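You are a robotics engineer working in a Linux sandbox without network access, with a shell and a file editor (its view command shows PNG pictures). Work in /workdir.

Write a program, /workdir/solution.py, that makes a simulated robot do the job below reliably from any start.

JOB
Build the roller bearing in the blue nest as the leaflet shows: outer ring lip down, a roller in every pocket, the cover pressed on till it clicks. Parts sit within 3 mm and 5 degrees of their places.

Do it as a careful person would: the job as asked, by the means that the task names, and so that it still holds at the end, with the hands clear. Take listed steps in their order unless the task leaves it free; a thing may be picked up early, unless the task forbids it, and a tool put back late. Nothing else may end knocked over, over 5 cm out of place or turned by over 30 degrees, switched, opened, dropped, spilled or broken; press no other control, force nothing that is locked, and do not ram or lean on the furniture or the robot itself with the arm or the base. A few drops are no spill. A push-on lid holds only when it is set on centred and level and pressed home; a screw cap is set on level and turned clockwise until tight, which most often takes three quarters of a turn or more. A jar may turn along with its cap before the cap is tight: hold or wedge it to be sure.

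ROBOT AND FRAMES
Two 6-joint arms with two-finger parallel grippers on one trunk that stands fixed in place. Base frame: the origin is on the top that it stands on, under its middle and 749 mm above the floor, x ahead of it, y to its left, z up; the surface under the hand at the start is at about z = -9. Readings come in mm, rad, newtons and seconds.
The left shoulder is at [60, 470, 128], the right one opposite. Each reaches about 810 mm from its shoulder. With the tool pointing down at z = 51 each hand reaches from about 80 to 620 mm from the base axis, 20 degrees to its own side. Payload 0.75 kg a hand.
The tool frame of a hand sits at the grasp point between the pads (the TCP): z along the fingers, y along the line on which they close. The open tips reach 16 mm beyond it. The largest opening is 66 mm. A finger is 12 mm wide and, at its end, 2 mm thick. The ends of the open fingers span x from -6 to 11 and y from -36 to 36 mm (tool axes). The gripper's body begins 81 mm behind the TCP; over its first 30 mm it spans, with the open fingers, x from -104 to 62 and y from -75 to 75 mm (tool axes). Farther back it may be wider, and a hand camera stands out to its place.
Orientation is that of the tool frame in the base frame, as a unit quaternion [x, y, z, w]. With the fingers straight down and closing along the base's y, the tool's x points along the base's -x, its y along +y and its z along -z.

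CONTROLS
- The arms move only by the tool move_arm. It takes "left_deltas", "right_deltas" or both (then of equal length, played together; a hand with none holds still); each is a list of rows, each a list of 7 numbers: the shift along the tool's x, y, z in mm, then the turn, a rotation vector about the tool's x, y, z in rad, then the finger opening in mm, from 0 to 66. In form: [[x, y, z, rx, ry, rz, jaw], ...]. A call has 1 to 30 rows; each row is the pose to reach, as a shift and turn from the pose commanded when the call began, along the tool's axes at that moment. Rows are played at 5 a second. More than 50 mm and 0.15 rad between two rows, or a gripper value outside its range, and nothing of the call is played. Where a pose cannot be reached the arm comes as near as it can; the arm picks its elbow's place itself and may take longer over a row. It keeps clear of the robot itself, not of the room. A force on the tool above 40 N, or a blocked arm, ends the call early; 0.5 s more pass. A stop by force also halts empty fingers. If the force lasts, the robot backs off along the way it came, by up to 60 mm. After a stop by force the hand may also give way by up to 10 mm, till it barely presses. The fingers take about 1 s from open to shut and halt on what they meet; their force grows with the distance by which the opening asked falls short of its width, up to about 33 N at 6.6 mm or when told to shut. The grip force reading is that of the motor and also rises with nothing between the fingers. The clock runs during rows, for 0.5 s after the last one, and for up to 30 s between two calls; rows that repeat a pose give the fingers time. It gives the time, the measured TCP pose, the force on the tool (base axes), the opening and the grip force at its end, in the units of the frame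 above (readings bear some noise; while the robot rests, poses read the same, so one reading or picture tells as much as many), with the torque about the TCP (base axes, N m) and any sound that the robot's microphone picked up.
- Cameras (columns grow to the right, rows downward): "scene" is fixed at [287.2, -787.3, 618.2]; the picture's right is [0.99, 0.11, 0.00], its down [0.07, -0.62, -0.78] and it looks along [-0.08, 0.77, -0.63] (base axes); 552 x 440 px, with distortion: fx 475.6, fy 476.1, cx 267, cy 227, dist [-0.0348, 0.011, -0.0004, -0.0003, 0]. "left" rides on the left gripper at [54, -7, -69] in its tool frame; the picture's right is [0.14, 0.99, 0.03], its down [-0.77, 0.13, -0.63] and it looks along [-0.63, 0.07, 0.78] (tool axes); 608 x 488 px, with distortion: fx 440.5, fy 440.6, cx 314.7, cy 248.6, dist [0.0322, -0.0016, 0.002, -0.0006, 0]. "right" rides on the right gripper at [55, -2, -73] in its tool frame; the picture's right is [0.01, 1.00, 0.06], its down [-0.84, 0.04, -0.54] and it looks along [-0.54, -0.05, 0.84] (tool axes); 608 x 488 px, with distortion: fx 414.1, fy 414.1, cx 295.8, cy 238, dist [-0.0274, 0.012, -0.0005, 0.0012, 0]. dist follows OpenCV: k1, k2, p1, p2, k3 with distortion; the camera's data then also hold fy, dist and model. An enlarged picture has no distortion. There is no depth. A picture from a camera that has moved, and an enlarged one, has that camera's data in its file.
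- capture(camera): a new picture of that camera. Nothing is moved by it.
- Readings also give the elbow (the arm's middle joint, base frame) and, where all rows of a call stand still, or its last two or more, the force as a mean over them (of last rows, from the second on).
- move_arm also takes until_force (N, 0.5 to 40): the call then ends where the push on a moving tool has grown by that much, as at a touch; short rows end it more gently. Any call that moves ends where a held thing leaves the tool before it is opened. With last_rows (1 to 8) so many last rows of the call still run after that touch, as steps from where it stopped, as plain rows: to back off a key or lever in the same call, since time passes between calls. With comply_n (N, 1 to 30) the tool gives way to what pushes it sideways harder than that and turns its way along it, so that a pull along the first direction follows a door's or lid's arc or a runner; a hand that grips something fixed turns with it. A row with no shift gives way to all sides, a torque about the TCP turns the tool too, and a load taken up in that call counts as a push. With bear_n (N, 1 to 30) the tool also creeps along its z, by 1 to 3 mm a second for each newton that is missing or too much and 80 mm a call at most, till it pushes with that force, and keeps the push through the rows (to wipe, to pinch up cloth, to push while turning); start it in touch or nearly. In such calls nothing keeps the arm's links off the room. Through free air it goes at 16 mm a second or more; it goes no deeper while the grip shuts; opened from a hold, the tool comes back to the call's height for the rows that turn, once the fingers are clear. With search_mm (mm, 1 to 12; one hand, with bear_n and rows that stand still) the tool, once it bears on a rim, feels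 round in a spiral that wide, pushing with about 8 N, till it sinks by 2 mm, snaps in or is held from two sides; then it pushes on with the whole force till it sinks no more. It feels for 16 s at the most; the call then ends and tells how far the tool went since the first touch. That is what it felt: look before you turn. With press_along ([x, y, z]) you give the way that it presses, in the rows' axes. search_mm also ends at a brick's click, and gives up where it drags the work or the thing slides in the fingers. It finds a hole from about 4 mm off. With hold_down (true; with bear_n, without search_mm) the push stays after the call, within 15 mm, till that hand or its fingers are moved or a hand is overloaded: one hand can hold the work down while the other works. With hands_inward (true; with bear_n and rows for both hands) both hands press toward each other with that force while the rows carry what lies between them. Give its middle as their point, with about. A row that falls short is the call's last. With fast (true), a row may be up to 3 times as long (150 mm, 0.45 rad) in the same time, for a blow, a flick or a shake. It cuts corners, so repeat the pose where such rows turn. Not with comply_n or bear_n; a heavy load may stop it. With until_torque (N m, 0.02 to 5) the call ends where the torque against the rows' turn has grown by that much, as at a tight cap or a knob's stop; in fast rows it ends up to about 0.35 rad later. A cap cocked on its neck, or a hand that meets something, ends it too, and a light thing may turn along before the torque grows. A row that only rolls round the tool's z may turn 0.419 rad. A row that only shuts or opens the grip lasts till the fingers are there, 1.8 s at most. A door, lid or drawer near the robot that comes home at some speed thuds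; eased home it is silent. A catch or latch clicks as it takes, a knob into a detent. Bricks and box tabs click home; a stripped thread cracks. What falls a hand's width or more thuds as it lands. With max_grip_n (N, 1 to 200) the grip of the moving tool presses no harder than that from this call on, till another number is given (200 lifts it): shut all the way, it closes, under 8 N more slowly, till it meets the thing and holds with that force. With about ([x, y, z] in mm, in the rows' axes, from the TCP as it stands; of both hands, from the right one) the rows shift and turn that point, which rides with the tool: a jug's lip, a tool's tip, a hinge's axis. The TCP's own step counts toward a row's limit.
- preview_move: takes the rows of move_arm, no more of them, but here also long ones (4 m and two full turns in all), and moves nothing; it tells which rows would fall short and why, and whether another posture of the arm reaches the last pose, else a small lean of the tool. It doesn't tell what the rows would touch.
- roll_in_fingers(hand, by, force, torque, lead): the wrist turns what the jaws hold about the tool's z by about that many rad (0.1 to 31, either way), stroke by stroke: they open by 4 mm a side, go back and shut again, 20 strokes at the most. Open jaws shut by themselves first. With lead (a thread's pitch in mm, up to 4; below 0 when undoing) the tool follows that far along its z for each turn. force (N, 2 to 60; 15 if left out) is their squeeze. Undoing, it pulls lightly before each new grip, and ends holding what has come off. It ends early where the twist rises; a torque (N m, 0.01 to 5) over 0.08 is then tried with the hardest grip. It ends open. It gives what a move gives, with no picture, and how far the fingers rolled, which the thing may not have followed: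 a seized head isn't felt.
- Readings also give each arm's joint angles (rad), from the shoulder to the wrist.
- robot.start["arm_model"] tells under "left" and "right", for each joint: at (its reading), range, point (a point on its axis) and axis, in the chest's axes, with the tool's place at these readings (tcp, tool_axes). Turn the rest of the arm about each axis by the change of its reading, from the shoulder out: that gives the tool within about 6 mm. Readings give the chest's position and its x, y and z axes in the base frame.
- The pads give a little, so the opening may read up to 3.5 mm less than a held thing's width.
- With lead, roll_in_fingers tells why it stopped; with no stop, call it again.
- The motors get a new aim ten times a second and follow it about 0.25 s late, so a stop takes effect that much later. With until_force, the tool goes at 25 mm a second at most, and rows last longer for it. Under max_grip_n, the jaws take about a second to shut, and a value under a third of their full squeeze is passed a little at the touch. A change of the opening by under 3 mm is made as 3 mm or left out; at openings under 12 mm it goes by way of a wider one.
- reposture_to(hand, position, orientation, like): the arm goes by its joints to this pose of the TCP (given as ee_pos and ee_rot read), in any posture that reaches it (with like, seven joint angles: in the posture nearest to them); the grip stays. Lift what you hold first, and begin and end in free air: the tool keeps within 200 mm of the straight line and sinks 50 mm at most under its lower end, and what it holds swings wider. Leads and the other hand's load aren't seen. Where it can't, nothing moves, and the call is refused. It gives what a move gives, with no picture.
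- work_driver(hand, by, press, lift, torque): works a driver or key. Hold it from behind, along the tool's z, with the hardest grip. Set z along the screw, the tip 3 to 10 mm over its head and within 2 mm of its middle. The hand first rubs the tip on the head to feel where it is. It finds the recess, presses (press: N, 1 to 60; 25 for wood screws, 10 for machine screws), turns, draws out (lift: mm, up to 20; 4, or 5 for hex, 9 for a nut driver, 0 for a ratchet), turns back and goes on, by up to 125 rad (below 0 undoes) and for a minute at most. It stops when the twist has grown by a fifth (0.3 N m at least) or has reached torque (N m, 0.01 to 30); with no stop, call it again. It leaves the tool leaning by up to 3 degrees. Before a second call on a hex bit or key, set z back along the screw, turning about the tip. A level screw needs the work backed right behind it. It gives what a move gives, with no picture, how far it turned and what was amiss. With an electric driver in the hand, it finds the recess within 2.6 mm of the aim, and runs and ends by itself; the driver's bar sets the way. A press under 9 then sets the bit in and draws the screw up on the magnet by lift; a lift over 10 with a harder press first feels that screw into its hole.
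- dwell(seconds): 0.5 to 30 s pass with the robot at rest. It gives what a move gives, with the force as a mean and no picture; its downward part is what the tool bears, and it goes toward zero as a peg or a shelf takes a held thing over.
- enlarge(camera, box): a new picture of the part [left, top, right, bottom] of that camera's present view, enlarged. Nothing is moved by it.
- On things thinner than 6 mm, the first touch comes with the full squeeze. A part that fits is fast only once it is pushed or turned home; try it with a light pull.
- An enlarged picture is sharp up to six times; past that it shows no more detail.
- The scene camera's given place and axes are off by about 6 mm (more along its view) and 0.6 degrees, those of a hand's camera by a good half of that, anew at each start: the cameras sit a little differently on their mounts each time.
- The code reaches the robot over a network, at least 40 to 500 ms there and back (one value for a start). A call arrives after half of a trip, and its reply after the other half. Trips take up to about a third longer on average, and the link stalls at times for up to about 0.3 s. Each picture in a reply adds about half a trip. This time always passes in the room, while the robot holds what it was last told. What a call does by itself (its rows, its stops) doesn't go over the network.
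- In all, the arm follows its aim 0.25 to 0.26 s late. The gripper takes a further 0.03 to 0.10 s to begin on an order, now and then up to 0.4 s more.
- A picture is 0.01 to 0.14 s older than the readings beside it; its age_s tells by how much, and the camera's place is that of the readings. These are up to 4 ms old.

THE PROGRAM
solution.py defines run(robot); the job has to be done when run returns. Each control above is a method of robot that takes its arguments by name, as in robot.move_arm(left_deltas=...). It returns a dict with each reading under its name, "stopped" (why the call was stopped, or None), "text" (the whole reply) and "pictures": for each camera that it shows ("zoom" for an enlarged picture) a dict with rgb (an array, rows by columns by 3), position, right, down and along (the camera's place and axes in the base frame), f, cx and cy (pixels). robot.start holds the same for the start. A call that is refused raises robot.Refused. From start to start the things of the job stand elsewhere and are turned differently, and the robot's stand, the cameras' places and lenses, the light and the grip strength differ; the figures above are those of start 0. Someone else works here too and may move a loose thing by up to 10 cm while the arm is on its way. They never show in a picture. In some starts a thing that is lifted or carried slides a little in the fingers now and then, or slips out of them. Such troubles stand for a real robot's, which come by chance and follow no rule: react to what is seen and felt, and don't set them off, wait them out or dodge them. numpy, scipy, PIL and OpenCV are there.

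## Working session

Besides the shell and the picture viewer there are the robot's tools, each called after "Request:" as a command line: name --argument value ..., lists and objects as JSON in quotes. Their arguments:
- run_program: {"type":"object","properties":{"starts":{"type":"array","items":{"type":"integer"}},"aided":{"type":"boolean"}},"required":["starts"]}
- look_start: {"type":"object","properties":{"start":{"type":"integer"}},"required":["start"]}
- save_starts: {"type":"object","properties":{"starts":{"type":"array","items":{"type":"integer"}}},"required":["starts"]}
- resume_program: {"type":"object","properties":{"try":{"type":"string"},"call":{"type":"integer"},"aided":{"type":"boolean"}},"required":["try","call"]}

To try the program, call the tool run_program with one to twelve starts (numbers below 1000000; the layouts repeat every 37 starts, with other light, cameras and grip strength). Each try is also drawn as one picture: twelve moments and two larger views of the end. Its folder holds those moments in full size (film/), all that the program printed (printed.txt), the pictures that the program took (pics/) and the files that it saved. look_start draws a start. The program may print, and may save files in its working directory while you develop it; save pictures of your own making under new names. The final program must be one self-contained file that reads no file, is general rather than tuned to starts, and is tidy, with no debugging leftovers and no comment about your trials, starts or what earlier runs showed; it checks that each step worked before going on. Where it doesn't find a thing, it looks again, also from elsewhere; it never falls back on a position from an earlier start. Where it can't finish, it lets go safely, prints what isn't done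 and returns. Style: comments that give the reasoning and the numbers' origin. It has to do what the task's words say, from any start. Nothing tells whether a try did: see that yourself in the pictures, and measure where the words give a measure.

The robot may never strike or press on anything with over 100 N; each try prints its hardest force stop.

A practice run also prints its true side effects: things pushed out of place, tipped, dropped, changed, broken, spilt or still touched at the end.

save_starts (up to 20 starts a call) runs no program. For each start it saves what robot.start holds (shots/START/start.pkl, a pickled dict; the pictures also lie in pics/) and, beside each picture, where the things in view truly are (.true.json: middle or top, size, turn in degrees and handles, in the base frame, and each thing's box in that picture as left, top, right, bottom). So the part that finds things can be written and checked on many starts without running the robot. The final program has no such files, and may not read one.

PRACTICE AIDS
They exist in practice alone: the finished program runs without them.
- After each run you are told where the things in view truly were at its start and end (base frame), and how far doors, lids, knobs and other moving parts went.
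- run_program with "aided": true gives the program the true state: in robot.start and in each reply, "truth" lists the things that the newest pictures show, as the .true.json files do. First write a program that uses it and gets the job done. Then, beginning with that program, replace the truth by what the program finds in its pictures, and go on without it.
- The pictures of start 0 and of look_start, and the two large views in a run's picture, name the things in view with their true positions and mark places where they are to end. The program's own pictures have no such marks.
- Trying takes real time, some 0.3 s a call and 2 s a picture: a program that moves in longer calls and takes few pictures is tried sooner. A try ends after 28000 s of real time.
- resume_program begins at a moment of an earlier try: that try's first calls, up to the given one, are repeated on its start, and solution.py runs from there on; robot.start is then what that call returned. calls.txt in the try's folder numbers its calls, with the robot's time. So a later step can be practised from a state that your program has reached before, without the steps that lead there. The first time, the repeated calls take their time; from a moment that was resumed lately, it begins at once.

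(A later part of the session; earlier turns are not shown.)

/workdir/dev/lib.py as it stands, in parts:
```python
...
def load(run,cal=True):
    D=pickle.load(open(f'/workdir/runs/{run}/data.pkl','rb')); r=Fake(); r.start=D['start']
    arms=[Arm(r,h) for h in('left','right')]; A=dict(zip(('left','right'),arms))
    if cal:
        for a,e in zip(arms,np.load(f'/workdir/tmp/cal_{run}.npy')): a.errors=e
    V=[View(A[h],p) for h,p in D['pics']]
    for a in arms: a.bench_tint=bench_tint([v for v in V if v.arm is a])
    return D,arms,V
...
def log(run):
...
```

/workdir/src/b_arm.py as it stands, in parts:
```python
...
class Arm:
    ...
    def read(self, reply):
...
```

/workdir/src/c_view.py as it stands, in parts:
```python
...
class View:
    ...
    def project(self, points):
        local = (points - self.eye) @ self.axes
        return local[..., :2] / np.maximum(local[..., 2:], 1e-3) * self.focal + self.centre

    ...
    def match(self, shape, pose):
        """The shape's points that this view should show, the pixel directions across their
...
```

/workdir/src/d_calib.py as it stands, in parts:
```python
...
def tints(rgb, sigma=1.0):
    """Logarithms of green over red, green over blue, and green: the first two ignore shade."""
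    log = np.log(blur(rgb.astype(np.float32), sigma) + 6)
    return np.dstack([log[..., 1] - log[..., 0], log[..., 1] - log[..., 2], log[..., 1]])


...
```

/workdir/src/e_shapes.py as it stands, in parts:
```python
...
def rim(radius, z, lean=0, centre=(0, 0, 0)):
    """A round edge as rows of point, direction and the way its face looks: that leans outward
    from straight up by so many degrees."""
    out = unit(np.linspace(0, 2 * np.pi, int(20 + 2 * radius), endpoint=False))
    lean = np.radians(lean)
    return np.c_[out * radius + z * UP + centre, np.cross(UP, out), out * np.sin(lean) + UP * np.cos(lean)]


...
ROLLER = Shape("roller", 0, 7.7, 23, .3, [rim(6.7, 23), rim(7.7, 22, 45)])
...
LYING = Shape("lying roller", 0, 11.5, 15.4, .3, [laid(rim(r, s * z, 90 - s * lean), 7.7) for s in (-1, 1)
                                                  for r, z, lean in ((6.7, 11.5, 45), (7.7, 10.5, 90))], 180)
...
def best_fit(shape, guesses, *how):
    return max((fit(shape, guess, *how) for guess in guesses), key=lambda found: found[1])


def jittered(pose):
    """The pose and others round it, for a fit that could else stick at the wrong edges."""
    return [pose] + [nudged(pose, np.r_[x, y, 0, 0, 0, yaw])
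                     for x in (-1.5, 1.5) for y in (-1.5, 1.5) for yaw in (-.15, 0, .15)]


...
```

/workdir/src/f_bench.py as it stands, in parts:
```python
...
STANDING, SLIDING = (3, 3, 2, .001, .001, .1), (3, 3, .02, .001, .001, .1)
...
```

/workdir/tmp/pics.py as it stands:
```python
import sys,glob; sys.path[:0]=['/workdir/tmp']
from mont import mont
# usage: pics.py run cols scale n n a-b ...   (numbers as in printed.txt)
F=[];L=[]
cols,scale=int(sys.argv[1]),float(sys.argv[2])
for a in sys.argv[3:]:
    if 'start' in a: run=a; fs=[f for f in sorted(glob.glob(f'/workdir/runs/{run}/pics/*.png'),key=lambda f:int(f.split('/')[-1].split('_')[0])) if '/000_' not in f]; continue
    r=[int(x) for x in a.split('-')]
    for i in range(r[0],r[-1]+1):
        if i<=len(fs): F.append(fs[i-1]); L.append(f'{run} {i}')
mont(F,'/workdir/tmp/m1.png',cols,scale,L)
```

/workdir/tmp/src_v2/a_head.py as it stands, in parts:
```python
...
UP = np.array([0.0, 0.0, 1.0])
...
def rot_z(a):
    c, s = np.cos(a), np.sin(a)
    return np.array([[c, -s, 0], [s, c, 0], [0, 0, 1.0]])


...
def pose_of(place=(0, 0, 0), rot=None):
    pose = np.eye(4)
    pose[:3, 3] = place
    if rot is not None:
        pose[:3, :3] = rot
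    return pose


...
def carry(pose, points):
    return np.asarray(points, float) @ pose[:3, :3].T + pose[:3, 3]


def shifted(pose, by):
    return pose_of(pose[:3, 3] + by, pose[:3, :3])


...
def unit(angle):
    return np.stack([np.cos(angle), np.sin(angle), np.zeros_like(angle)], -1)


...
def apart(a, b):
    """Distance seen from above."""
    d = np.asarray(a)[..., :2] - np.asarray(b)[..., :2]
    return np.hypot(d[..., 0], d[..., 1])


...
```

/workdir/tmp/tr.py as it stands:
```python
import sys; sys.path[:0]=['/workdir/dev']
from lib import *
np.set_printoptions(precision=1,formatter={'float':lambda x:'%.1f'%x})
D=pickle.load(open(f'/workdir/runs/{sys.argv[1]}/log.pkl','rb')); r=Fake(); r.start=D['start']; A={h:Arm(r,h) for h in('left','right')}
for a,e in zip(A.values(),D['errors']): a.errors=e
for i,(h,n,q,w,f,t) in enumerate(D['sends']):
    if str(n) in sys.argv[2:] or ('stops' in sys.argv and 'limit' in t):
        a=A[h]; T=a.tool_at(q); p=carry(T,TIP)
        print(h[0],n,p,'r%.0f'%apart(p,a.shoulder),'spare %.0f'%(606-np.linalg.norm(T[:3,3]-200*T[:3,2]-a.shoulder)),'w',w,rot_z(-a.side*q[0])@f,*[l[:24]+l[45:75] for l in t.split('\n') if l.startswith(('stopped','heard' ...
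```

Request:
run_program --starts '[1,35,6,7,13,17,20,28,33]'

```text
start 1: the program ran to its end; ended at 679 s after 377 calls; force stops 0; side effects: none; picture: runs/021_start1/film.png
truly, at the start (base frame, mm): 
truly, at the end (base frame, mm): 
While withdrawing: row 2 steps farther than a row can; nothing moved
While withdrawing: row 1 steps farther than a row can; nothing moved
Stopped because row 1 steps farther than a row can; nothing moved. Not done: 1 x roller, 1 x cover, 1 x inner ring, the click.
fitted 11 click False circles 2 presses 0 stops 0
 80 the fingers did not close on the roller

start 35: the program ran to its end; ended at 1060 s after 494 calls; force stops 0; side effects: none; picture: runs/021_start35/film.png
truly, at the start (base frame, mm): 
truly, at the end (base frame, mm): 
Stopped because the roller is not where it was seen. Not done: 7 x roller, 1 x cover, 1 x inner ring, the click.
fitted 5 click False circles 3 presses 0 stops 0
 65 the roller slipped out of the fingers
 73 the roller is not where it was seen
 81 the lying roller is not where it was seen
 89 the fingers did not close on the roller
 97 the roller is not where it was seen
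105 the fingers did not close on the lying roller
113 the fingers did not close on the lying roller
121 the lying roller is not where it was seen

start 6: the program ran to its end; ended at 881 s after 541 calls; force stops 0; side effects: none; picture: runs/021_start6/film.png
truly, at the start (base frame, mm): outer ring middle [17.0, 162.0, 7.0], turned -74.0 degrees; brass cage middle [-72.0, 329.0, 5.0], turned -1.0 degrees; bearing roller middle [248.0, -197.0, 13.0], turned 155.0 degrees; bearing roller middle [369.0, 120.0, 3.0], turned 35.0 degrees; bearing roller middle [187.0, 83.0, 15.0], turned -110.0 degrees; bearing roller middle [332.0, -224.0, 3.0], turned -113.0 degrees; bearing roller middle [392.0, -189.0, 3.0], turned -29.0 degrees; bearing roller middle [85.0, 66.0, 3.0], turned -134.0 degrees; bearing roller middle [55.0, -214.0, 3.0], turned 144.0 degrees; bearing roller middle [320.0, -107.0, 3.0], turned 68.0 degrees; bearing roller middle [314.0, 19.0, 3.0], turned -73.0 degrees; bearing roller middle [338.0, -22.0, 3.0], turned -41.0 degrees; inner ring middle [215.0, 205.0, 7.0], turned 28.0 degrees; brass cage cover middle [435.0, 227.0, 5.0], turned 43.0 degrees; roller holder middle [223.0, -200.0, -1.0], turned -81.0 degrees; leaflet middle [543.0, -125.0, 118.0], turned -76.0 degrees
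truly, at the end (base frame, mm): outer ring middle [206.0, 43.0, 19.0], turned -50.0 degrees; brass cage middle [206.0, 44.0, 16.0], turned 73.0 degrees; bearing roller middle [236.0, 23.0, 18.0], turned 174.0 degrees; bearing roller middle [195.0, 77.0, 18.0], turned -54.0 degrees; bearing roller middle [234.0, 65.0, 18.0], turned -58.0 degrees; bearing roller middle [170.0, 43.0, 18.0], turned -73.0 degrees; bearing roller middle [177.0, 22.0, 18.0], turned -5.0 degrees; bearing roller middle [216.0, 77.0, 18.0], turned 169.0 degrees; bearing roller middle [242.0, 45.0, 18.0], turned 131.0 degrees; bearing roller middle [218.0, 9.0, 18.0], turned 82.0 degrees; bearing roller middle [177.0, 64.0, 18.0], turned -71.0 degrees; bearing roller middle [196.0, 9.0, 18.0], turned -28.0 degrees; inner ring middle [207.0, 42.0, 19.0], turned 27.0 degrees; brass cage cover middle [206.0, 44.0, 32.0], turned -81.0 degrees; roller holder middle [223.0, -201.0, -1.0], turned -81.0 degrees; wooden rest middle [434.0, 232.0, -3.0], turned -129.0 degrees
The bearing is built.
fitted 14 click True circles 2 presses 0 stops 0
 50 the roller slipped out of the fingers
 67 the roller slipped out of the fingers
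 74 the lying roller is not where it was seen

start 7: the program ran to its end; ended at 759 s after 478 calls; force stops 16, the hardest at 61 N; side effects: none; picture: runs/021_start7/film.png
truly, at the start (base frame, mm): outer ring middle [29.0, 226.0, 5.0], turned -165.0 degrees; brass cage middle [188.0, 262.0, 3.0], turned -114.0 degrees; bearing roller middle [135.0, -40.0, -2.0], turned -11.0 degrees; bearing roller middle [334.0, 182.0, 2.0], turned -34.0 degrees; bearing roller middle [355.0, -91.0, 2.0], turned 145.0 degrees; bearing roller middle [224.0, -340.0, 2.0], turned 154.0 degrees; bearing roller middle [28.0, -332.0, 2.0], turned -134.0 degrees; bearing roller middle [279.0, -230.0, 2.0], turned -8.0 degrees; bearing roller middle [202.0, 150.0, -2.0], turned -10.0 degrees; bearing roller middle [40.0, -130.0, 2.0], turned -4.0 degrees; bearing roller middle [187.0, 25.0, 13.0], turned -76.0 degrees; bearing roller middle [335.0, 44.0, 2.0], turned -173.0 degrees; inner ring middle [333.0, -18.0, 5.0], turned 165.0 degrees; brass cage cover middle [338.0, 342.0, 4.0], turned -70.0 degrees; roller holder middle [172.0, -227.0, -2.0], turned -92.0 degrees; leaflet middle [554.0, 57.0, 115.0], turned -106.0 degrees
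truly, at the end (base frame, mm): outer ring middle [202.0, 61.0, 17.0], turned -133.0 degrees; brass cage middle [202.0, 61.0, 15.0], turned -129.0 degrees; bearing roller middle [135.0, -40.0, -2.0], turned -11.0 degrees; bearing roller middle [204.0, 95.0, 16.0], turned -44.0 degrees; bearing roller middle [234.0, 50.0, 16.0], turned 159.0 degrees; bearing roller middle [182.0, 35.0, 16.0], turned 96.0 degrees; bearing roller middle [201.0, 28.0, 16.0], turned 93.0 degrees; bearing roller middle [202.0, 150.0, -2.0], turned -10.0 degrees; bearing roller middle [170.0, 52.0, 16.0], turned 17.0 degrees; bearing roller middle [352.0, 64.0, -2.0], turned 136.0 degrees; inner ring middle [333.0, -18.0, 5.0], turned 165.0 degrees; brass cage cover middle [338.0, 342.0, 4.0], turned -70.0 degrees; roller holder middle [172.0, -227.0, -2.0], turned -92.0 degrees
Stopped because row 7 steps farther than a row can; nothing moved. Not done: 3 x roller, 1 x cover, 1 x inner ring, the click.
fitted 9 click False circles 0 presses 0 stops 16
 81 the roller slipped out of the fingers
 88 the lying roller is not where it was seen
 96 the lying roller is not where it was seen
104 the fingers do not get round the lying roller
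109 the arm's way is blocked
111 the arm's way is blocked
117 the arm's way is blocked
121 the arm's way is blocked

start 13: the program ran to its end; ended at 1866 s after 1197 calls; force stops 0; side effects: none; picture: runs/021_start13/film.png
truly, at the start (base frame, mm): outer ring middle [323.0, 210.0, 16.0], turned -99.0 degrees; brass cage middle [393.0, 80.0, 13.0], turned 11.0 degrees; bearing roller middle [241.0, 98.0, 23.0], turned -65.0 degrees; bearing roller middle [175.0, -276.0, 12.0], turned -51.0 degrees; bearing roller middle [378.0, -45.0, 12.0], turned 84.0 degrees; bearing roller middle [314.0, 19.0, 23.0], turned 109.0 degrees; bearing roller middle [164.0, -143.0, 12.0], turned -9.0 degrees; bearing roller middle [152.0, 12.0, 12.0], turned -123.0 degrees; bearing roller middle [253.0, 63.0, 23.0], turned -25.0 degrees; bearing roller middle [287.0, 43.0, 23.0], turned -104.0 degrees; bearing roller middle [91.0, 59.0, 12.0], turned -153.0 degrees; bearing roller middle [174.0, -239.0, 12.0], turned 150.0 degrees; inner ring middle [120.0, 298.0, 16.0], turned 90.0 degrees; brass cage cover middle [307.0, 407.0, 14.0], turned -118.0 degrees; roller holder middle [282.0, -179.0, 8.0], turned -93.0 degrees; leaflet middle [569.0, -91.0, 137.0], turned -84.0 degrees
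truly, at the end (base frame, mm): outer ring middle [256.0, 67.0, 27.0], turned -116.0 degrees; brass cage middle [393.0, 80.0, 13.0], turned 11.0 degrees; bearing roller middle [142.0, 179.0, 12.0], turned -74.0 degrees; bearing roller middle [175.0, -276.0, 12.0], turned -51.0 degrees; bearing roller middle [378.0, -45.0, 12.0], turned 84.0 degrees; bearing roller middle [314.0, 19.0, 23.0], turned 109.0 degrees; bearing roller middle [164.0, -143.0, 12.0], turned -9.0 degrees; bearing roller middle [152.0, 12.0, 12.0], turned -123.0 degrees; bearing roller middle [202.0, 319.0, 12.0], turned -15.0 degrees; bearing roller middle [223.0, 219.0, 12.0], turned -94.0 degrees; bearing roller middle [91.0, 59.0, 12.0], turned -153.0 degrees; bearing roller middle [174.0, -239.0, 12.0], turned 150.0 degrees; inner ring middle [120.0, 298.0, 16.0], turned 90.0 degrees; brass cage cover middle [307.0, 407.0, 14.0], turned -118.0 degrees; wooden rest middle [311.0, 409.0, 6.0], turned -124.0 degrees; roller holder middle [282.0, -179.0, 8.0], turned -93.0 degrees
Stopped because no loose cage was found. Not done: 1 x cage, 10 x roller, 1 x cover, 1 x inner ring, the click.
fitted 1 click False circles 0 presses 0 stops 0
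 99 no loose cage was found
140 no loose cage was found
181 no loose cage was found
222 no loose cage was found
263 no loose cage was found
304 no loose cage was found
345 no loose cage was found
386 no loose cage was found

start 17: the program ran to its end; ended at 1431 s after 981 calls; force stops 0; side effects: none; picture: runs/021_start17/film.png
truly, at the start (base frame, mm): outer ring middle [182.0, 225.0, 10.0], turned -114.0 degrees; brass cage middle [446.0, -86.0, 8.0], turned -2.0 degrees; bearing roller middle [124.0, -239.0, 6.0], turned -163.0 degrees; bearing roller middle [317.0, -87.0, 6.0], turned 71.0 degrees; bearing roller middle [428.0, -176.0, 6.0], turned -53.0 degrees; bearing roller middle [191.0, -156.0, 6.0], turned -137.0 degrees; bearing roller middle [170.0, -277.0, 6.0], turned 19.0 degrees; bearing roller middle [292.0, -28.0, 18.0], turned -58.0 degrees; bearing roller middle [278.0, 20.0, 18.0], turned -32.0 degrees; bearing roller middle [291.0, 145.0, 6.0], turned 42.0 degrees; bearing roller middle [387.0, -20.0, 2.0], turned 84.0 degrees; bearing roller middle [401.0, -237.0, 6.0], turned 112.0 degrees; inner ring middle [140.0, 33.0, 10.0], turned -51.0 degrees; brass cage cover middle [389.0, 328.0, 9.0], turned 129.0 degrees; roller holder middle [303.0, -240.0, 2.0], turned 95.0 degrees; wooden rest middle [384.0, 330.0, 1.0], turned -87.0 degrees
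truly, at the end (base frame, mm): outer ring middle [294.0, 14.0, 22.0], turned -80.0 degrees; brass cage middle [469.0, -38.0, 8.0], turned -4.0 degrees; bearing roller middle [124.0, -239.0, 6.0], turned -163.0 degrees; bearing roller middle [317.0, -87.0, 6.0], turned 71.0 degrees; bearing roller middle [428.0, -176.0, 6.0], turned -53.0 degrees; bearing roller middle [191.0, -156.0, 6.0], turned -137.0 degrees; bearing roller middle [170.0, -277.0, 6.0], turned 19.0 degrees; bearing roller middle [121.0, 118.0, 6.0], turned -67.0 degrees; bearing roller middle [181.0, 118.0, 6.0], turned -41.0 degrees; bearing roller middle [291.0, 145.0, 6.0], turned 42.0 degrees; bearing roller middle [387.0, -20.0, 2.0], turned 84.0 degrees; bearing roller middle [401.0, -237.0, 6.0], turned 112.0 degrees; inner ring middle [140.0, 33.0, 10.0], turned -51.0 degrees; brass cage cover middle [389.0, 328.0, 9.0], turned 129.0 degrees; wooden rest middle [384.0, 330.0, 1.0], turned -87.0 degrees; roller holder middle [303.0, -240.0, 2.0], turned 95.0 degrees
Stopped because no loose cage was found. Not done: 1 x cage, 10 x roller, 1 x cover, 1 x inner ring, the click.
fitted 1 click False circles 0 presses 0 stops 0
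 61 the cage is not where it was seen
102 no loose cage was found
143 no loose cage was found
184 no loose cage was found
191 the lying roller is not where it was seen
232 no loose cage was found
273 no loose cage was found
314 no loose cage was found

start 20: the program ran to its end; ended at 1494 s after 841 calls; force stops 0; side effects: none; picture: runs/021_start20/film.png
truly, at the start (base frame, mm): outer ring middle [140.0, 78.0, 7.0], turned -59.0 degrees; brass cage middle [132.0, 224.0, 5.0], turned -61.0 degrees; bearing roller middle [199.0, -275.0, 3.0], turned 137.0 degrees; bearing roller middle [378.0, -178.0, -1.0], turned 58.0 degrees; bearing roller middle [442.0, -157.0, 3.0], turned 116.0 degrees; bearing roller middle [185.0, -236.0, 3.0], turned 90.0 degrees; bearing roller middle [211.0, -179.0, -1.0], turned -92.0 degrees; bearing roller middle [379.0, 4.0, 3.0], turned 90.0 degrees; bearing roller middle [318.0, -163.0, 15.0], turned 178.0 degrees; bearing roller middle [395.0, -151.0, 3.0], turned -114.0 degrees; bearing roller middle [451.0, -304.0, 3.0], turned -79.0 degrees; bearing roller middle [388.0, -203.0, 3.0], turned 32.0 degrees; inner ring middle [412.0, -60.0, 7.0], turned 146.0 degrees; brass cage cover middle [371.0, 240.0, 5.0], turned 50.0 degrees; roller holder middle [312.0, -339.0, -1.0], turned -87.0 degrees; wooden rest middle [368.0, 240.0, -3.0], turned -130.0 degrees
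truly, at the end (base frame, mm): outer ring middle [283.0, -98.0, 19.0], turned -42.0 degrees; brass cage middle [284.0, -98.0, 16.0], turned -59.0 degrees; bearing roller middle [252.0, -84.0, 18.0], turned 153.0 degrees; bearing roller middle [421.0, -120.0, -1.0], turned -23.0 degrees; bearing roller middle [302.0, -128.0, 18.0], turned 138.0 degrees; bearing roller middle [316.0, -111.0, 18.0], turned 84.0 degrees; bearing roller middle [318.0, -90.0, 18.0], turned 31.0 degrees; bearing roller middle [250.0, -105.0, 18.0], turned 110.0 degrees; bearing roller middle [261.0, -124.0, 18.0], turned 138.0 degrees; bearing roller middle [472.0, -242.0, -1.0], turned -139.0 degrees; bearing roller middle [280.0, -132.0, 18.0], turned -71.0 degrees; bearing roller middle [266.0, -68.0, 18.0], turned 67.0 degrees; inner ring middle [412.0, -60.0, 7.0], turned 146.0 degrees; brass cage cover middle [371.0, 240.0, 5.0], turned 50.0 degrees; roller holder middle [312.0, -339.0, -1.0], turned -87.0 degrees; wooden rest middle [368.0, 240.0, -3.0], turned -130.0 degrees
Stopped because the fingers did not close on the lying roller. Not done: 2 x roller, 1 x cover, 1 x inner ring, the click.
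fitted 10 click False circles 2 presses 0 stops 0
 50 the outer ring slipped out of the fingers
 75 the roller slipped out of the fingers
 82 the fingers did not close on the roller
103 the fingers did not close on the lying roller
110 the roller is not where it was seen
118 the lying roller slipped out of the fingers
126 the lying roller is not where it was seen
141 the lying roller is not where it was seen

start 28: the program ran to its end; ended at 879 s after 557 calls; force stops 0; side effects: none; picture: runs/021_start28/film.png
truly, at the start (base frame, mm): outer ring middle [222.0, 187.0, 15.0], turned 172.0 degrees; brass cage middle [201.0, 299.0, 13.0], turned 142.0 degrees; bearing roller middle [422.0, -461.0, 11.0], turned -29.0 degrees; bearing roller middle [430.0, -51.0, 11.0], turned -75.0 degrees; bearing roller middle [443.0, -300.0, 11.0], turned 111.0 degrees; bearing roller middle [66.0, -270.0, 11.0], turned 22.0 degrees; bearing roller middle [334.0, -512.0, 11.0], turned -7.0 degrees; bearing roller middle [287.0, 62.0, 11.0], turned -171.0 degrees; bearing roller middle [283.0, 19.0, 7.0], turned 90.0 degrees; bearing roller middle [172.0, -79.0, 7.0], turned -89.0 degrees; bearing roller middle [383.0, -71.0, 11.0], turned 60.0 degrees; inner ring middle [415.0, -116.0, 15.0], turned -15.0 degrees; brass cage cover middle [464.0, 183.0, 14.0], turned 117.0 degrees; roller holder middle [296.0, -315.0, 7.0], turned -91.0 degrees; leaflet middle [582.0, -99.0, 139.0], turned -89.0 degrees; wooden rest middle [463.0, 187.0, 5.0], turned -57.0 degrees
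truly, at the end (base frame, mm): outer ring middle [270.0, -64.0, 27.0], turned -150.0 degrees; brass cage middle [270.0, -63.0, 25.0], turned 126.0 degrees; bearing roller middle [270.0, -100.0, 26.0], turned 16.0 degrees; bearing roller middle [249.0, -93.0, 26.0], turned -52.0 degrees; bearing roller middle [305.0, -52.0, 26.0], turned 118.0 degrees; bearing roller middle [291.0, -93.0, 26.0], turned -16.0 degrees; bearing roller middle [236.0, -52.0, 26.0], turned 77.0 degrees; bearing roller middle [249.0, -34.0, 26.0], turned -172.0 degrees; bearing roller middle [270.0, -27.0, 26.0], turned -50.0 degrees; bearing roller middle [292.0, -34.0, 26.0], turned 67.0 degrees; bearing roller middle [304.0, -75.0, 26.0], turned 44.0 degrees; bearing roller middle [236.0, -75.0, 26.0], turned 39.0 degrees; inner ring middle [270.0, -63.0, 27.0], turned 3.0 degrees; brass cage cover middle [270.0, -63.0, 41.0], turned 113.0 degrees; roller holder middle [296.0, -315.0, 7.0], turned -91.0 degrees; wooden rest middle [463.0, 188.0, 5.0], turned -57.0 degrees
The bearing is built.
fitted 14 click True circles 3 presses 1 stops 0

start 33: the program ran to its end; ended at 1157 s after 715 calls; force stops 2, the hardest at 45 N; side effects: none; picture: runs/021_start33/film.png
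truly, at the start (base frame, mm): outer ring middle [243.0, 82.0, 7.0], turned 31.0 degrees; brass cage middle [167.0, 270.0, 5.0], turned 87.0 degrees; bearing roller middle [407.0, -345.0, -1.0], turned -85.0 degrees; bearing roller middle [313.0, -497.0, 3.0], turned -133.0 degrees; bearing roller middle [291.0, -94.0, 15.0], turned 88.0 degrees; bearing roller middle [473.0, -481.0, 3.0], turned 84.0 degrees; bearing roller middle [115.0, -270.0, 3.0], turned 166.0 degrees; bearing roller middle [471.0, -166.0, 3.0], turned 107.0 degrees; bearing roller middle [179.0, -288.0, 3.0], turned -77.0 degrees; bearing roller middle [389.0, -148.0, 3.0], turned 150.0 degrees; bearing roller middle [344.0, -152.0, 15.0], turned -101.0 degrees; bearing roller middle [191.0, -95.0, 3.0], turned 61.0 degrees; inner ring middle [414.0, 27.0, 7.0], turned -113.0 degrees; brass cage cover middle [417.0, 188.0, 5.0], turned -49.0 degrees; roller holder middle [325.0, -338.0, 0.0], turned -87.0 degrees; wooden rest middle [414.0, 192.0, -3.0], turned -48.0 degrees
truly, at the end (base frame, mm): outer ring middle [308.0, -94.0, 19.0], turned -26.0 degrees; brass cage middle [308.0, -93.0, 17.0], turned 94.0 degrees; bearing roller middle [306.0, -59.0, 18.0], turned -170.0 degrees; bearing roller middle [340.0, -81.0, 18.0], turned -75.0 degrees; bearing roller middle [290.0, -123.0, 18.0], turned 27.0 degrees; bearing roller middle [274.0, -85.0, 18.0], turned 133.0 degrees; bearing roller middle [330.0, -120.0, 18.0], turned 160.0 degrees; bearing roller middle [310.0, -128.0, 18.0], turned 126.0 degrees; bearing roller middle [341.0, -102.0, 18.0], turned -72.0 degrees; bearing roller middle [285.0, -66.0, 18.0], turned -156.0 degrees; bearing roller middle [276.0, -106.0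, 18.0], turned -155.0 degrees; bearing roller middle [298.0, -100.0, 11.0], turned -167.0 degrees; inner ring middle [414.0, 27.0, 7.0], turned -113.0 degrees; brass cage cover middle [417.0, 188.0, 5.0], turned -49.0 degrees; roller holder middle [325.0, -338.0, 0.0], turned -87.0 degrees; wooden rest middle [414.0, 192.0, -3.0], turned -48.0 degrees
Stopped because the roller is not where it was seen. Not done: 1 x roller, 1 x cover, 1 x inner ring, the click.
fitted 11 click False circles 1 presses 1 stops 2
 72 the roller slipped out of the fingers
 83 the roller slipped out of the fingers
107 the roller is not where it was seen
119 the fingers do not get round the lying roller
127 the lying roller is not where it was seen
135 the lying roller slipped out of the fingers
143 the lying roller is not where it was seen
151 the lying roller is not where it was seen
```

```bash
cd /workdir; cat > tmp/n.sh <<'E'
#!/bin/bash
# n.sh RUN from to [width]
awk -v a=$2 -v b=$3 '$1>=a && $1<=b' /workdir/runs/$1/notes.txt | grep -v " over \|lower\|pockets\|bearing\|inspect\|nest\|hold\|found [oci]" | sed 's/the force on the tool passed its limit//; s/(the readings.*//; s/; the commanded.*//' | cut -c1-${4:-125}
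E
chmod +x tmp/n.sh; tmp/n.sh 021_start1 78 200; python3 tmp/tr.py 021_start1 86 87 88 | tail -6; echo; tmp/n.sh 021_start35 64 122; python3 tmp/pics.py 5 0.55 021_start1 80 87 021_start35 73 81 89 97 105 113 121 129
```

```text
 79 TAKE roller [275.7 -229.0 -0.8] -> [192.3 -11.9 15.5] right 2.40 lean 0.00 roll [4.00 2.00]
 80   see [0.3 0.8 0.0] 0.85
 80   at grip [-0.3 0.2 1.1 0.2 -0.1 -0.2]
 80   shut -15.23
 80 TROUBLE the fingers did not close on the roller
 86 found roller [317.7 -267.3 -0.2] 0.57
 86 found lying roller [136.8 -370.1 13.0] 0.53
 86 found roller [296.0 -325.2 0.2] 0.52
 86 TAKE roller [317.7 -267.3 -0.2] -> [192.3 -11.9 15.5] right 2.40 lean 0.00 roll [3.00 2.00]
 87   see [-0.1 0.3 0.0] 0.81
 87   at grip [0.7 -0.3 -0.6 0.1 -0.0 0.1]
 87   shut -1.53
 89 upright costs 20.21
 89 TAKE lying roller [136.8 -370.1 13.0] -> [240.0 -460.0 0.0] right 14.09 lean -24.00 roll [24.00 3.00]
 89    ! right right hand out of reach, approached as far as the arm can: row 17 (row 17: the arm would meet the robot's body
 90   see [-5.6 -4.3 0.0] 0.50
 90    ! right right hand out of reach, approached as far as the arm can: row 2 (row 2: the arm would meet the robot's body; 
 90    ! right right hand out of reach, approached as far as the arm can: row 1 (row 1: the arm would meet the robot's body; 
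 90    ! right right hand out of reach, approached as far as the arm can: row 1 (row 1: the arm would meet the robot's body; 
 90    ! right right hand out of reach, approached as far as the arm can: row 1 (row 1: the arm would meet the robot's body; 
 90    ! right right hand out of reach, approached as far as the arm can: row 2 (row 2: the arm would meet the robot's body; 
r 88 [193.1 -11.3 51.2] r478 spare 109 w 13.7 [2.4 0.4 3.8]
r 88 [193.1 -10.7 47.5] r478 spare 109 w 13.7 [1.8 -1.1 4.0]
r 88 [193.3 -10.8 46.2] r478 spare 110 w 13.7 [2.1 0.2 4.1]
r 88 [193.5 -10.9 46.2] r478 spare 110 w 22.7 [-5.7 0.3 -0.6]
r 88 [193.4 -11.3 61.0] r478 spare 106 w 22.7 [0.7 -0.6 -7.4]
r 88 [165.3 -71.0 79.6] r413 spare 159 w 65.5 [12.7 0.4 -1.0]

 64 TAKE roller [336.1 -97.9 0.4] -> [268.5 -92.1 15.7] right 2.36 lean 0.00 roll [51.00 4.00]
 65   see [0.6 0.5 0.0] 0.78
 65   at grip [-0.6 0.2 -0.2 0.2 0.2 -0.5]
 65   shut -1.33
 65    ! right stopped in row 6 (right hand): the held thing left the tool
 65 TROUBLE the roller slipped out of the fingers
 72 found roller [438.3 -119.2 0.2] 0.78
 72 found lying roller [352.0 -55.9 -0.0] 0.58
 72 found lying roller [333.9 -175.2 -0.0] 0.50
 72 found lying roller [265.4 -142.9 -0.0] 0.49
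 72 found roller [234.5 -60.3 42.7] 0.42
 72 found lying roller [293.0 -74.3 30.9] 0.40
 72 found roller [294.8 -147.0 -0.7] 0.40
 72 found lying roller [205.3 -24.2 44.5] 0.37
 72 TAKE roller [234.5 -60.3 42.7] -> [268.7 -91.5 15.7] right 2.16 lean 0.00 roll [2.00 4.00]
 73   see [-1.3 -2.1 0.0] 0.19
 73 TROUBLE the roller is not where it was seen
 80 found roller [154.1 -202.5 0.5] 0.71
 80 found lying roller [352.1 -55.7 -0.0] 0.59
 80 found lying roller [265.2 -143.1 0.0] 0.54
 80 found lying roller [333.8 -175.6 -0.0] 0.45
 80 found lying roller [285.3 -47.9 26.0] 0.38
 80 found roller [239.5 -69.5 41.8] 0.37
 80 found roller [221.4 -62.7 18.8] 0.37
 80 upright costs 47.11
 80 TAKE lying roller [285.3 -47.9 26.0] -> [120.0 -260.0 0.0] right 34.73 lean -24.00 roll [-78.00 27.00]
 81   see [3.8 -7.2 -0.0] 0.39
 81 TROUBLE the lying roller is not where it was seen
 81   way [12 12 9.30 9.08 8.34]
 88 found lying roller [351.9 -56.0 -0.0] 0.67
 88 found lying roller [333.7 -175.2 -0.0] 0.54
 88 found lying roller [265.2 -142.4 -0.0] 0.45
 88 found roller [243.9 -39.0 33.9] 0.39
 88 found roller [221.6 -54.2 20.1] 0.38
 88 found lying roller [288.7 -76.1 34.9] 0.37
 88 found lying roller [279.2 -57.8 38.7] 0.36
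 88 TAKE roller [243.9 -39.0 33.9] -> [269.0 -92.4 15.7] right 2.16 lean 0.00 roll [-7.00 4.00]
 89   see [-0.7 3.4 -0.0] 0.58
 89   at grip [0.1 0.8 0.4 0.0 -0.2 -0.1]
 89   shut -15.63
 89 TROUBLE the fingers did not close on the roller
 89   way [12 12 12 12 5.68]
 96 found lying roller [352.0 -55.5 0.0] 0.58
 96 found lying roller [265.0 -143.0 -0.0] 0.56
 96 found lying roller [333.9 -175.5 -0.0] 0.50
 96 found roller [221.1 -53.9 44.0] 0.36
 96 TAKE roller [221.1 -53.9 44.0] -> [268.5 -92.3 15.7] right 2.16 lean 0.00 roll [4.00 4.00]
 97   see [-1.8 -1.8 -0.0] 0.36
 97 TROUBLE the roller is not where it was seen
104 found lying roller [352.1 -55.7 -0.0] 0.62
104 found lying roller [265.3 -142.7 -0.0] 0.55
104 found lying roller [333.8 -176.1 0.0] 0.48
104 found lying roller [219.1 -71.0 32.8] 0.44
104 found roller [291.4 -63.2 22.1] 0.38
104 upright costs 41.05
104 TAKE lying roller [219.1 -71.0 32.8] -> [120.0 -140.0 0.0] right 13.94 lean 0.00 roll [-48.00 -48.00]
105   see [1.6 1.3 0.0] 0.50
105   at grip [-0.4 -0.6 1.1 0.3 -0.1 -0.3]
105   shut -15.04
105 TROUBLE the fingers did not close on the lying roller
112 found roller [154.0 -202.5 -0.3] 0.67
112 found lying roller [352.1 -55.7 -0.0] 0.65
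112 found lying roller [333.9 -175.9 -0.0] 0.52
112 found lying roller [265.2 -143.0 -0.0] 0.50
112 found lying roller [297.0 -43.8 33.0] 0.36
112 upright costs 41.98
112 TAKE lying roller [297.0 -43.8 33.0] -> [120.0 -260.0 0.0] right 17.41 lean -12.00 roll [91.00 -26.00]
113   see [1.4 -2.7 0.0] 0.53
113   at grip [0.3 -0.7 -0.5 -0.1 0.0 -0.1]
113   shut -6.94
113 TROUBLE the fingers did not close on the lying roller
120 found roller [438.5 -119.2 -0.0] 0.64
120 found lying roller [351.9 -55.9 -0.0] 0.62
120 found lying roller [334.1 -176.1 0.0] 0.56
120 found lying roller [265.3 -143.0 -0.0] 0.46
120 found lying roller [228.5 -40.2 36.1] 0.39
120 found roller [230.6 -90.6 34.7] 0.38
120 upright costs 18.05
120 TAKE lying roller [228.5 -40.2 36.1] -> [120.0 -260.0 11.2] right 18.05 lean 42.00 roll [-119.00 -9.00]
121   see [-1.5 2.1 -0.0] 0.32
121 TROUBLE the lying roller is not where it was seen
```

View /workdir/tmp/m1.png

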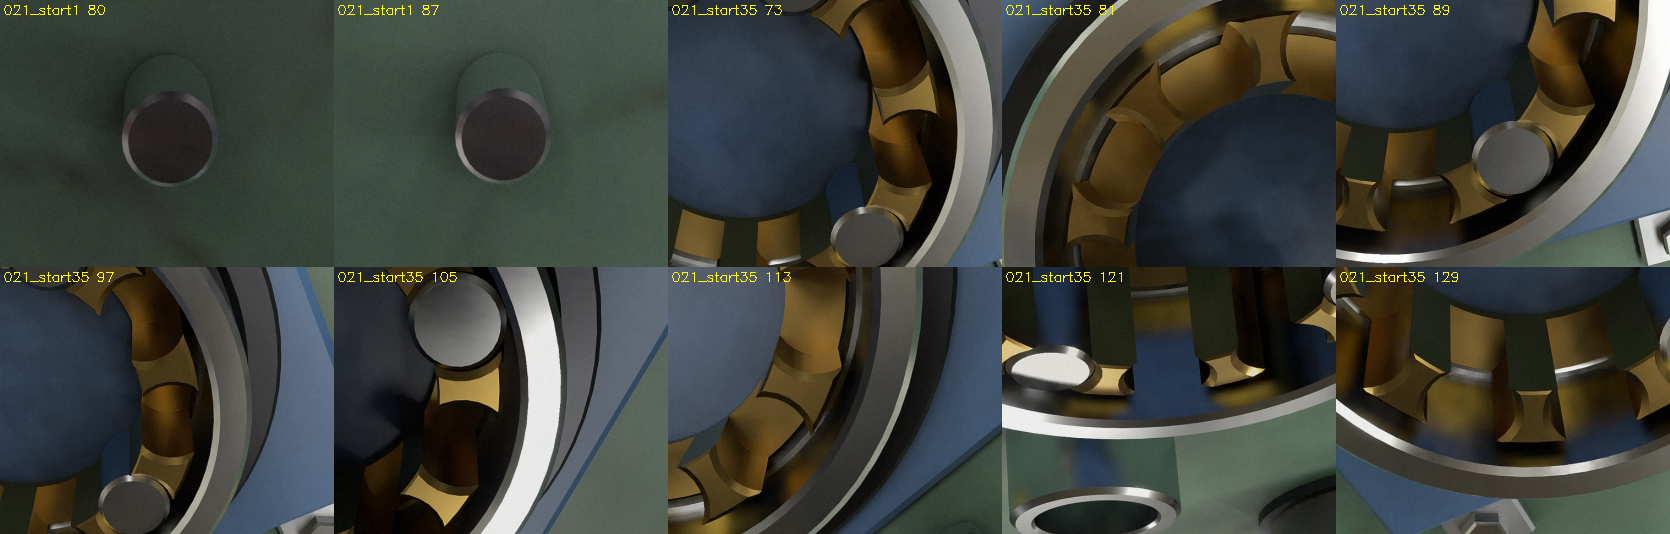

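```bash
cd /workdir && tmp/n.sh 021_start7 81 111 | grep -v "found.* 0.3.$"; python3 tmp/tr.py 021_start7 stops | head -5; echo; tmp/n.sh 021_start33 83 150 | grep -v "found.* 0.3.$\|TAKE roller\|at grip\|way" | tail -42; python3 tmp/pics.py 5 0.55 021_start7 104 107 108 109 021_start33 119 120 135 136 021_start20 118 141
```

```text
 81   see [0.3 0.2 0.0] 0.87
 81   at grip [-0.8 -0.0 0.6 0.1 -0.1 -0.1]
 81   shut -1.61
 81    ! left stopped in row 6 (left hand): the held thing left the tool
 81 TROUBLE the roller slipped out of the fingers
 87 found lying roller [355.9 58.9 -0.0] 0.54
 87 upright costs 24.99
 87 TAKE lying roller [176.5 52.9 36.7] -> [140.0 200.0 0.0] left 23.55 lean 0.00 roll [61.00 -34.00]
 88   see [-0.6 0.7 -0.0] 0.39
 88 TROUBLE the lying roller is not where it was seen
 95 found lying roller [138.1 -41.9 -0.0] 0.52
 95 found lying roller [207.3 147.5 -0.0] 0.42
 95 upright costs 39.28
 95 TAKE lying roller [207.3 100.1 31.3] -> [160.0 200.0 0.0] left 27.98 lean 0.00 roll [67.00 -38.00]
 96   see [-6.6 2.9 0.0] 0.47
 96 TROUBLE the lying roller is not where it was seen
103 upright costs inf
103 TAKE lying roller [634.7 -615.8 -0.0] -> [400.0 120.0 0.0] right 29.64 lean 34.00 roll [-10.00 -17.00]
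104   see [5.6 1.1 -0.0] 0.51
104    ! right stopped in row 4 (right hand):  at 49 N 
104    ! right stopped in row 2 (right hand):  at 54 N 
104    ! right stopped in row 4 (right hand):  at 45 N 
104    ! right stopped in row 2 (right hand):  at 50 N 
104   at grip [-44.6 -8.1 53.6 -5.1 1.5 4.5]
104 TROUBLE the fingers do not get round the lying roller
109    ! right stopped in row 6 (right hand):  at 40 N 
109    ! right stopped in row 3 (right hand):  at 50 N 
109    ! right stopped in row 3 (right hand):  at 48 N 
109 TROUBLE the arm's way is blocked
111    ! right stopped in row 7 (right hand):  at 41 N 
111    ! right stopped in row 3 (right hand):  at 45 N 
111    ! right stopped in row 3 (right hand):  at 45 N 
111 TROUBLE the arm's way is blocked
r 104 [593.7 -612.3 57.6] r552 spare 151 w 34.9 [-12.4 -2.1 3.6] stopped in row 4 (right he tool passed its limit at 49
r 104 [594.6 -615.2 57.2] r554 spare 152 w 34.9 [0.9 -1.3 1.0] stopped in row 2 (right he tool passed its limit at 54
r 104 [595.4 -617.6 57.3] r555 spare 151 w 34.9 [1.3 -1.8 1.7] stopped in row 4 (right he tool passed its limit at 45
r 104 [595.7 -622.8 57.7] r557 spare 150 w 34.9 [1.8 -0.5 0.7] stopped in row 2 (right he tool passed its limit at 50
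r 109 [538.2 -468.3 193.6] r478 spare 59 w 65.9 [6.0 -0.1 5.3] stopped in row 6 (right he tool passed its limit at 40

 83    ! right stopped in row 6 (right hand): the held thing left the tool
 83 TROUBLE the roller slipped out of the fingers
 89 found roller [316.9 -501.2 -0.1] 0.59
 90   see [0.3 0.2 0.0] 0.83
 90   shut -1.72
 92     press 6 3 [-3.7 -0.5 4.0] [0.7 -0.8 0.2] [-4.5 -0.7 1.0]
 92     press 8 4 [-2.2 -0.7 0.3] [0.7 -0.7 0.0] [-0.7 0.4 6.9]
 94   see [0.0 0.0 0.0] 0.83
 94   shut -1.52
 97   see [0.1 -0.3 0.0] 0.85
 97   shut -1.52
 99 upright costs 11.98
 99 TAKE lying roller [404.9 -345.8 0.0] -> [220.0 -340.0 11.2] right 11.98 lean 42.00 roll [-170.00 -26.00]
100   see [0.5 0.4 -0.0] 0.81
100   shut -1.42
100   put down [0.1 0.9 0.6 0.1 -0.1 -0.2]
103 found roller [216.9 -327.9 0.1] 0.71
104   see [-0.0 0.1 0.0] 0.87
104   shut -1.52
107   see [-1.8 -0.2 -0.0] 0.54
107 TROUBLE the roller is not where it was seen
118 found lying roller [296.8 -100.4 11.7] 0.43
118 upright costs 74.71
118 TAKE lying roller [296.8 -100.4 11.7] -> [180.0 -160.0 0.0] right 50.34 lean 0.00 roll [46.00 51.00]
119   see [-0.6 -0.2 0.0] 0.66
119 TROUBLE the fingers do not get round the lying roller
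126 upright costs 33.23
126 TAKE lying roller [263.6 -88.9 36.6] -> [180.0 -140.0 0.0] right 10.37 lean 0.00 roll [-44.00 52.00]
127   see [3.9 -0.7 -0.0] 0.41
127 TROUBLE the lying roller is not where it was seen
134 upright costs 37.58
134 TAKE lying roller [309.1 -135.6 32.7] -> [180.0 -140.0 0.0] right 22.33 lean 0.00 roll [40.00 52.00]
135   see [6.2 3.9 -0.0] 0.53
135   shut -1.63
135 TROUBLE the lying roller slipped out of the fingers
142 upright costs 33.57
142 TAKE lying roller [333.3 -121.9 33.9] -> [180.0 -120.0 0.0] right 18.06 lean 0.00 roll [9.00 53.00]
143   see [0.5 1.2 -0.0] 0.47
143 TROUBLE the lying roller is not where it was seen
150 found lying roller [261.4 -97.4 43.6] 0.59
150 upright costs 8.70
150 TAKE lying roller [261.4 -97.4 43.6] -> [140.0 -280.0 11.2] right 8.70 lean 42.00 roll [-127.00 -1.00]
```

View /workdir/tmp/m1.png

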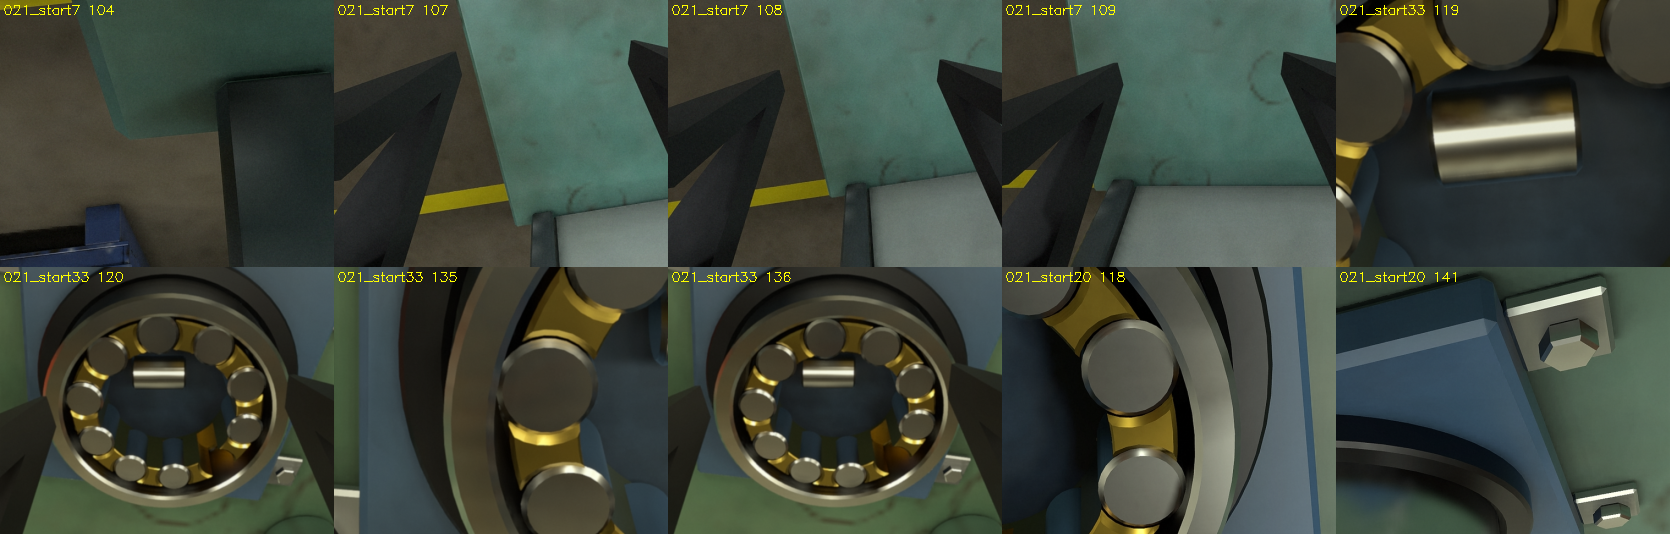

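```bash
cd /workdir && cat > tmp/cands.py <<'E'
import sys,re; sys.path[:0]=['/workdir/dev']
from lib import *
T={'020_start35':[(352,-56),(265.6,-143),(140.5,-114),(140,-240)],'020_start16':[(180,-105),(285,20),(282,16),(485,-120),(220,158),(160,1),(80,58)],
'020_start12':[(380,-368)],'019_start22':[(353,-207)],'021_start35':[(352,-56),(265,-143),(334,-175)],'021_start7':[(138,-42),(207,147),(356,59)],
'021_start20':[(375,-177),(208,-178),(421,-120),(472,-242)],'021_start28':[(176,-78),(286,21)],'021_start33':[(405,-345),(297,-100)],'021_start6':[],'021_start1':[]}
out=[]
for run in T:
    D=log(run); L=open(f'/workdir/runs/{run}/notes.txt').read().strip().split('\n'); cache={}
    def view(n):
        if n not in cache: cache[n]=D['view'](n)
        return cache[n]
    ok=[];tk=None
    for l in L:
        m=re.match(r' *(\d+) TAKE (lying )?roller \[(.*?)\]',l)
        if m: tk=np.array(m[3].split(),float)
        elif 'TAKE' in l: tk=None
        if ' shut ' in l and tk is not None and tk[2]<18 and -2.5<float(l.split()[-1])<0: ok.append(tk[:2])
    for i,l in enumerate(L):
        m=re.match(r' *(\d+) (TAKE|found) (lying )?roller \[(.*?)\] (\S+)',l)
        if not m: continue
        n=int(m[1]); p=np.array(m[4].split(),float); sh=LYING if m[3] else ROLLER
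        if m[2]=='TAKE': ns=[n+1]; sp=SLIDING
        else:
            prev=max([int(x[:3]) for x in L[:i] if int(x[:3])<n and 'way' not in x and '!' not in x]+[0]); ns=list(range(max(prev+1,n-45 if n==46 else n-29),n+1)); sp=SLIDING
        if ns[-1]>len(D['views']): continue
        V=[view(k) for k in ns]
        G=[pose_of(p,rot_z(np.radians(a))) for a in (range(0,180,12) if m[3] else [0])]
        q,u=best_fit(sh,G if m[3] or len(V)>1 else jittered(G[0]),V,sp)
        true=p[2]<18 and (any(apart(p,np.array(t))<8 for t in ok+(T[run] if m[3] else [])) or (not m[3] and u>.57 and len(V)>1))
        out.append((run,ns,sh is LYING,q,u,bool(true)))
    print(run,len(out),flush=True)
pickle.dump(out,open('/workdir/tmp/cands.pkl','wb'))
E
time python3 tmp/cands.py; tmp/n.sh 021_start6 66 100 | grep "lying" | head
```

```text
020_start35 44
020_start16 104
020_start12 132
019_start22 168
021_start35 258
021_start7 290
021_start20 377
021_start28 405
021_start33 463
021_start6 505
021_start1 529
 73 found lying roller [285.9 34.6 -0.0] 0.48
 73 found lying roller [232.1 43.2 40.7] 0.38
 73 TAKE lying roller [232.1 43.2 40.7] -> [140.0 260.0 11.3] left 6.28 lean 42.00 roll [110.00 21.00]
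 74 TROUBLE the lying roller is not where it was seen
 81 found lying roller [285.9 35.2 -0.0] 0.56
 81 found lying roller [121.0 179.0 -0.0] 0.53
real	1m23.428s
user	1m23.724s
sys	0m1.940s
```

```bash
cd /workdir && cat > tmp/feat.py <<'E'
import sys,re; sys.path[:0]=['/workdir/dev']
from lib import *
C=pickle.load(open('/workdir/tmp/cands.pkl','rb')); last=None; R=[]
for run,ns,ly,q,u,true in C:
    if run!=last: D=log(run); cache={}; last=run
    for n in ns:
        if n not in cache: cache[n]=D['view'](n); cache[n].t=tints(cache[n].rgb,.7)-cache[n].arm.bench_tint
    sh=LYING if ly else ROLLER; V=[cache[n] for n in ns]; top=carry(q,sh.height*UP)
    if len(V)>1:
        V=[v for v in V if apart(top,v.eye)<1.3*v.eye[2] and len(v.match(sh,q)[0])>.25*len(sh.points)]
        V=sorted(V,key=lambda v:np.linalg.norm(v.eye-top)/v.focal[0])[:8]
    F=[]
    for v in V:
        def smp(P):
            px=v.project(carry(q,P*sh.scale)).astype(np.float32)
            return cv2.remap(v.t.astype(np.float32),px[...,0],px[...,1],cv2.INTER_LINEAR)
        if ly:
            line=lambda xs:np.array([[(x,7.7*np.sin(a),7.7+7.7*np.cos(a)) for x in xs] for a in np.radians([-30,-15,0,15,30])])
            c=smp(line(np.linspace(-9,9,13))); e=smp(line([-14,14]))
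            ends=np.abs(e-c[:,[0,-1]]).sum(-1).mean(0).min()
        else:
            c=smp(np.concatenate([rim(r,23)[:,:3] for r in (2.5,5)])[None]); e=smp(rim(10,23)[None,:,:3]); ends=np.percentile(np.abs(e-c.mean(1)).sum(-1),20)
        un=np.abs(c-np.median(c,1,keepdims=True)).sum(-1).mean()
        ppm=v.focal[0]/np.linalg.norm(v.eye-top)
        ch=np.mean([np.mean(abs(v.match(sh,shifted(q,d))[2])<max(.45*ppm,1)) for d in 5*unit(np.arange(6)*1.05)])
        F.append([un,np.mean(c[...,1]-c[...,0]),-c[...,0].mean(),ends,ch])
    R.append([ly,len(ns)==1,true,u,*(np.median(F,0) if F else [9]*5)])
R=np.array(R); np.save('/workdir/tmp/feat.npy',R)
for ly in (0,1):
  for close in (0,1):
    for t in (1,0):
        r=R[(R[:,0]==ly)&(R[:,1]==close)&(R[:,2]==t)]
        print('lying' if ly else 'stand','close' if close else 'multi',t,len(r),*[n+str(np.percentile(r[:,3+i],[0,10,50,90,100]).round(2).tolist()) for i,n in enumerate(['sup','unev','warm','pale','ends','chance'])])
E
python3 tmp/feat.py 2>&1 | sed 's/0\././g; s/, / /g'
```

```text
numpy/_core/fromnumeric.py:3860: RuntimeWarning: Mean of empty slice.
  return _methods._mean(a axis=axis dtype=dtype,
numpy/_core/_methods.py:144: RuntimeWarning: invalid value encountered in scalar divide
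  ret = ret.dtype.type(ret / rcount)
stand multi 1 161 sup[.34 .63 .7 .78 .86] unev[.02 .03 .04 .05 .3] warm[-.03 .04 .13 .21 .34] pale[.07 .16 .19 .23 .27] ends[.27 .37 .44 .65 1.29] chance[nan nan nan nan nan]
stand multi 0 37 sup[.34 .35 .41 .55 .63] unev[.04 .05 .15 .59 .83] warm[-.23 -.02 .18 .84 1.1] pale[-.07 .07 .22 .41 1.11] ends[.06 .16 .42 .83 1.2] chance[nan nan nan nan nan]
stand close 1 110 sup[.33 .81 .86 .87 .87] unev[.01 .04 .06 .09 .29] warm[-.03 .04 .15 .28 .39] pale[.06 .11 .2 .24 .31] ends[.2 .35 .57 .78 1.51] chance[.01 .04 .08 .14 .22]
stand close 0 17 sup[.0 .15 .38 .77 .85] unev[.0 .07 .16 .66 .73] warm[-.41 -.13 .12 .84 1.37] pale[-.18 .0 .16 .36 1.25] ends[.0 .12 .41 .92 1.6] chance[nan nan nan nan nan]
lying multi 1 93 sup[.32 .43 .52 .61 .67] unev[.02 .04 .07 .1 .17] warm[-.02 .07 .14 .19 .24] pale[.07 .15 .18 .22 .24] ends[.31 .38 .52 .78 1.18] chance[.06 .09 .14 .18 .21]
lying multi 0 53 sup[.29 .36 .41 .52 .61] unev[.03 .13 .47 .75 .89] warm[-.27 -.02 .36 .79 1.15] pale[-.01 .12 .25 .38 .48] ends[.06 .15 .59 .88 1.52] chance[.09 .12 .18 .26 .3]
lying close 1 27 sup[.53 .56 .72 .8 .83] unev[.02 .03 .05 .19 .32] warm[-.03 .0 .12 .18 .3] pale[.04 .11 .17 .21 .24] ends[.19 .36 .75 1.07 1.23] chance[.04 .07 .14 .23 .27]
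lying close 0 31 sup[.0 .23 .41 .57 .77] unev[.0 .04 .56 .87 1.35] warm[-.4 -.03 .39 .6 1.0] pale[-.2 .0 .15 .31 .38] ends[.0 .04 .46 1.01 1.18] chance[nan nan nan nan nan]
```

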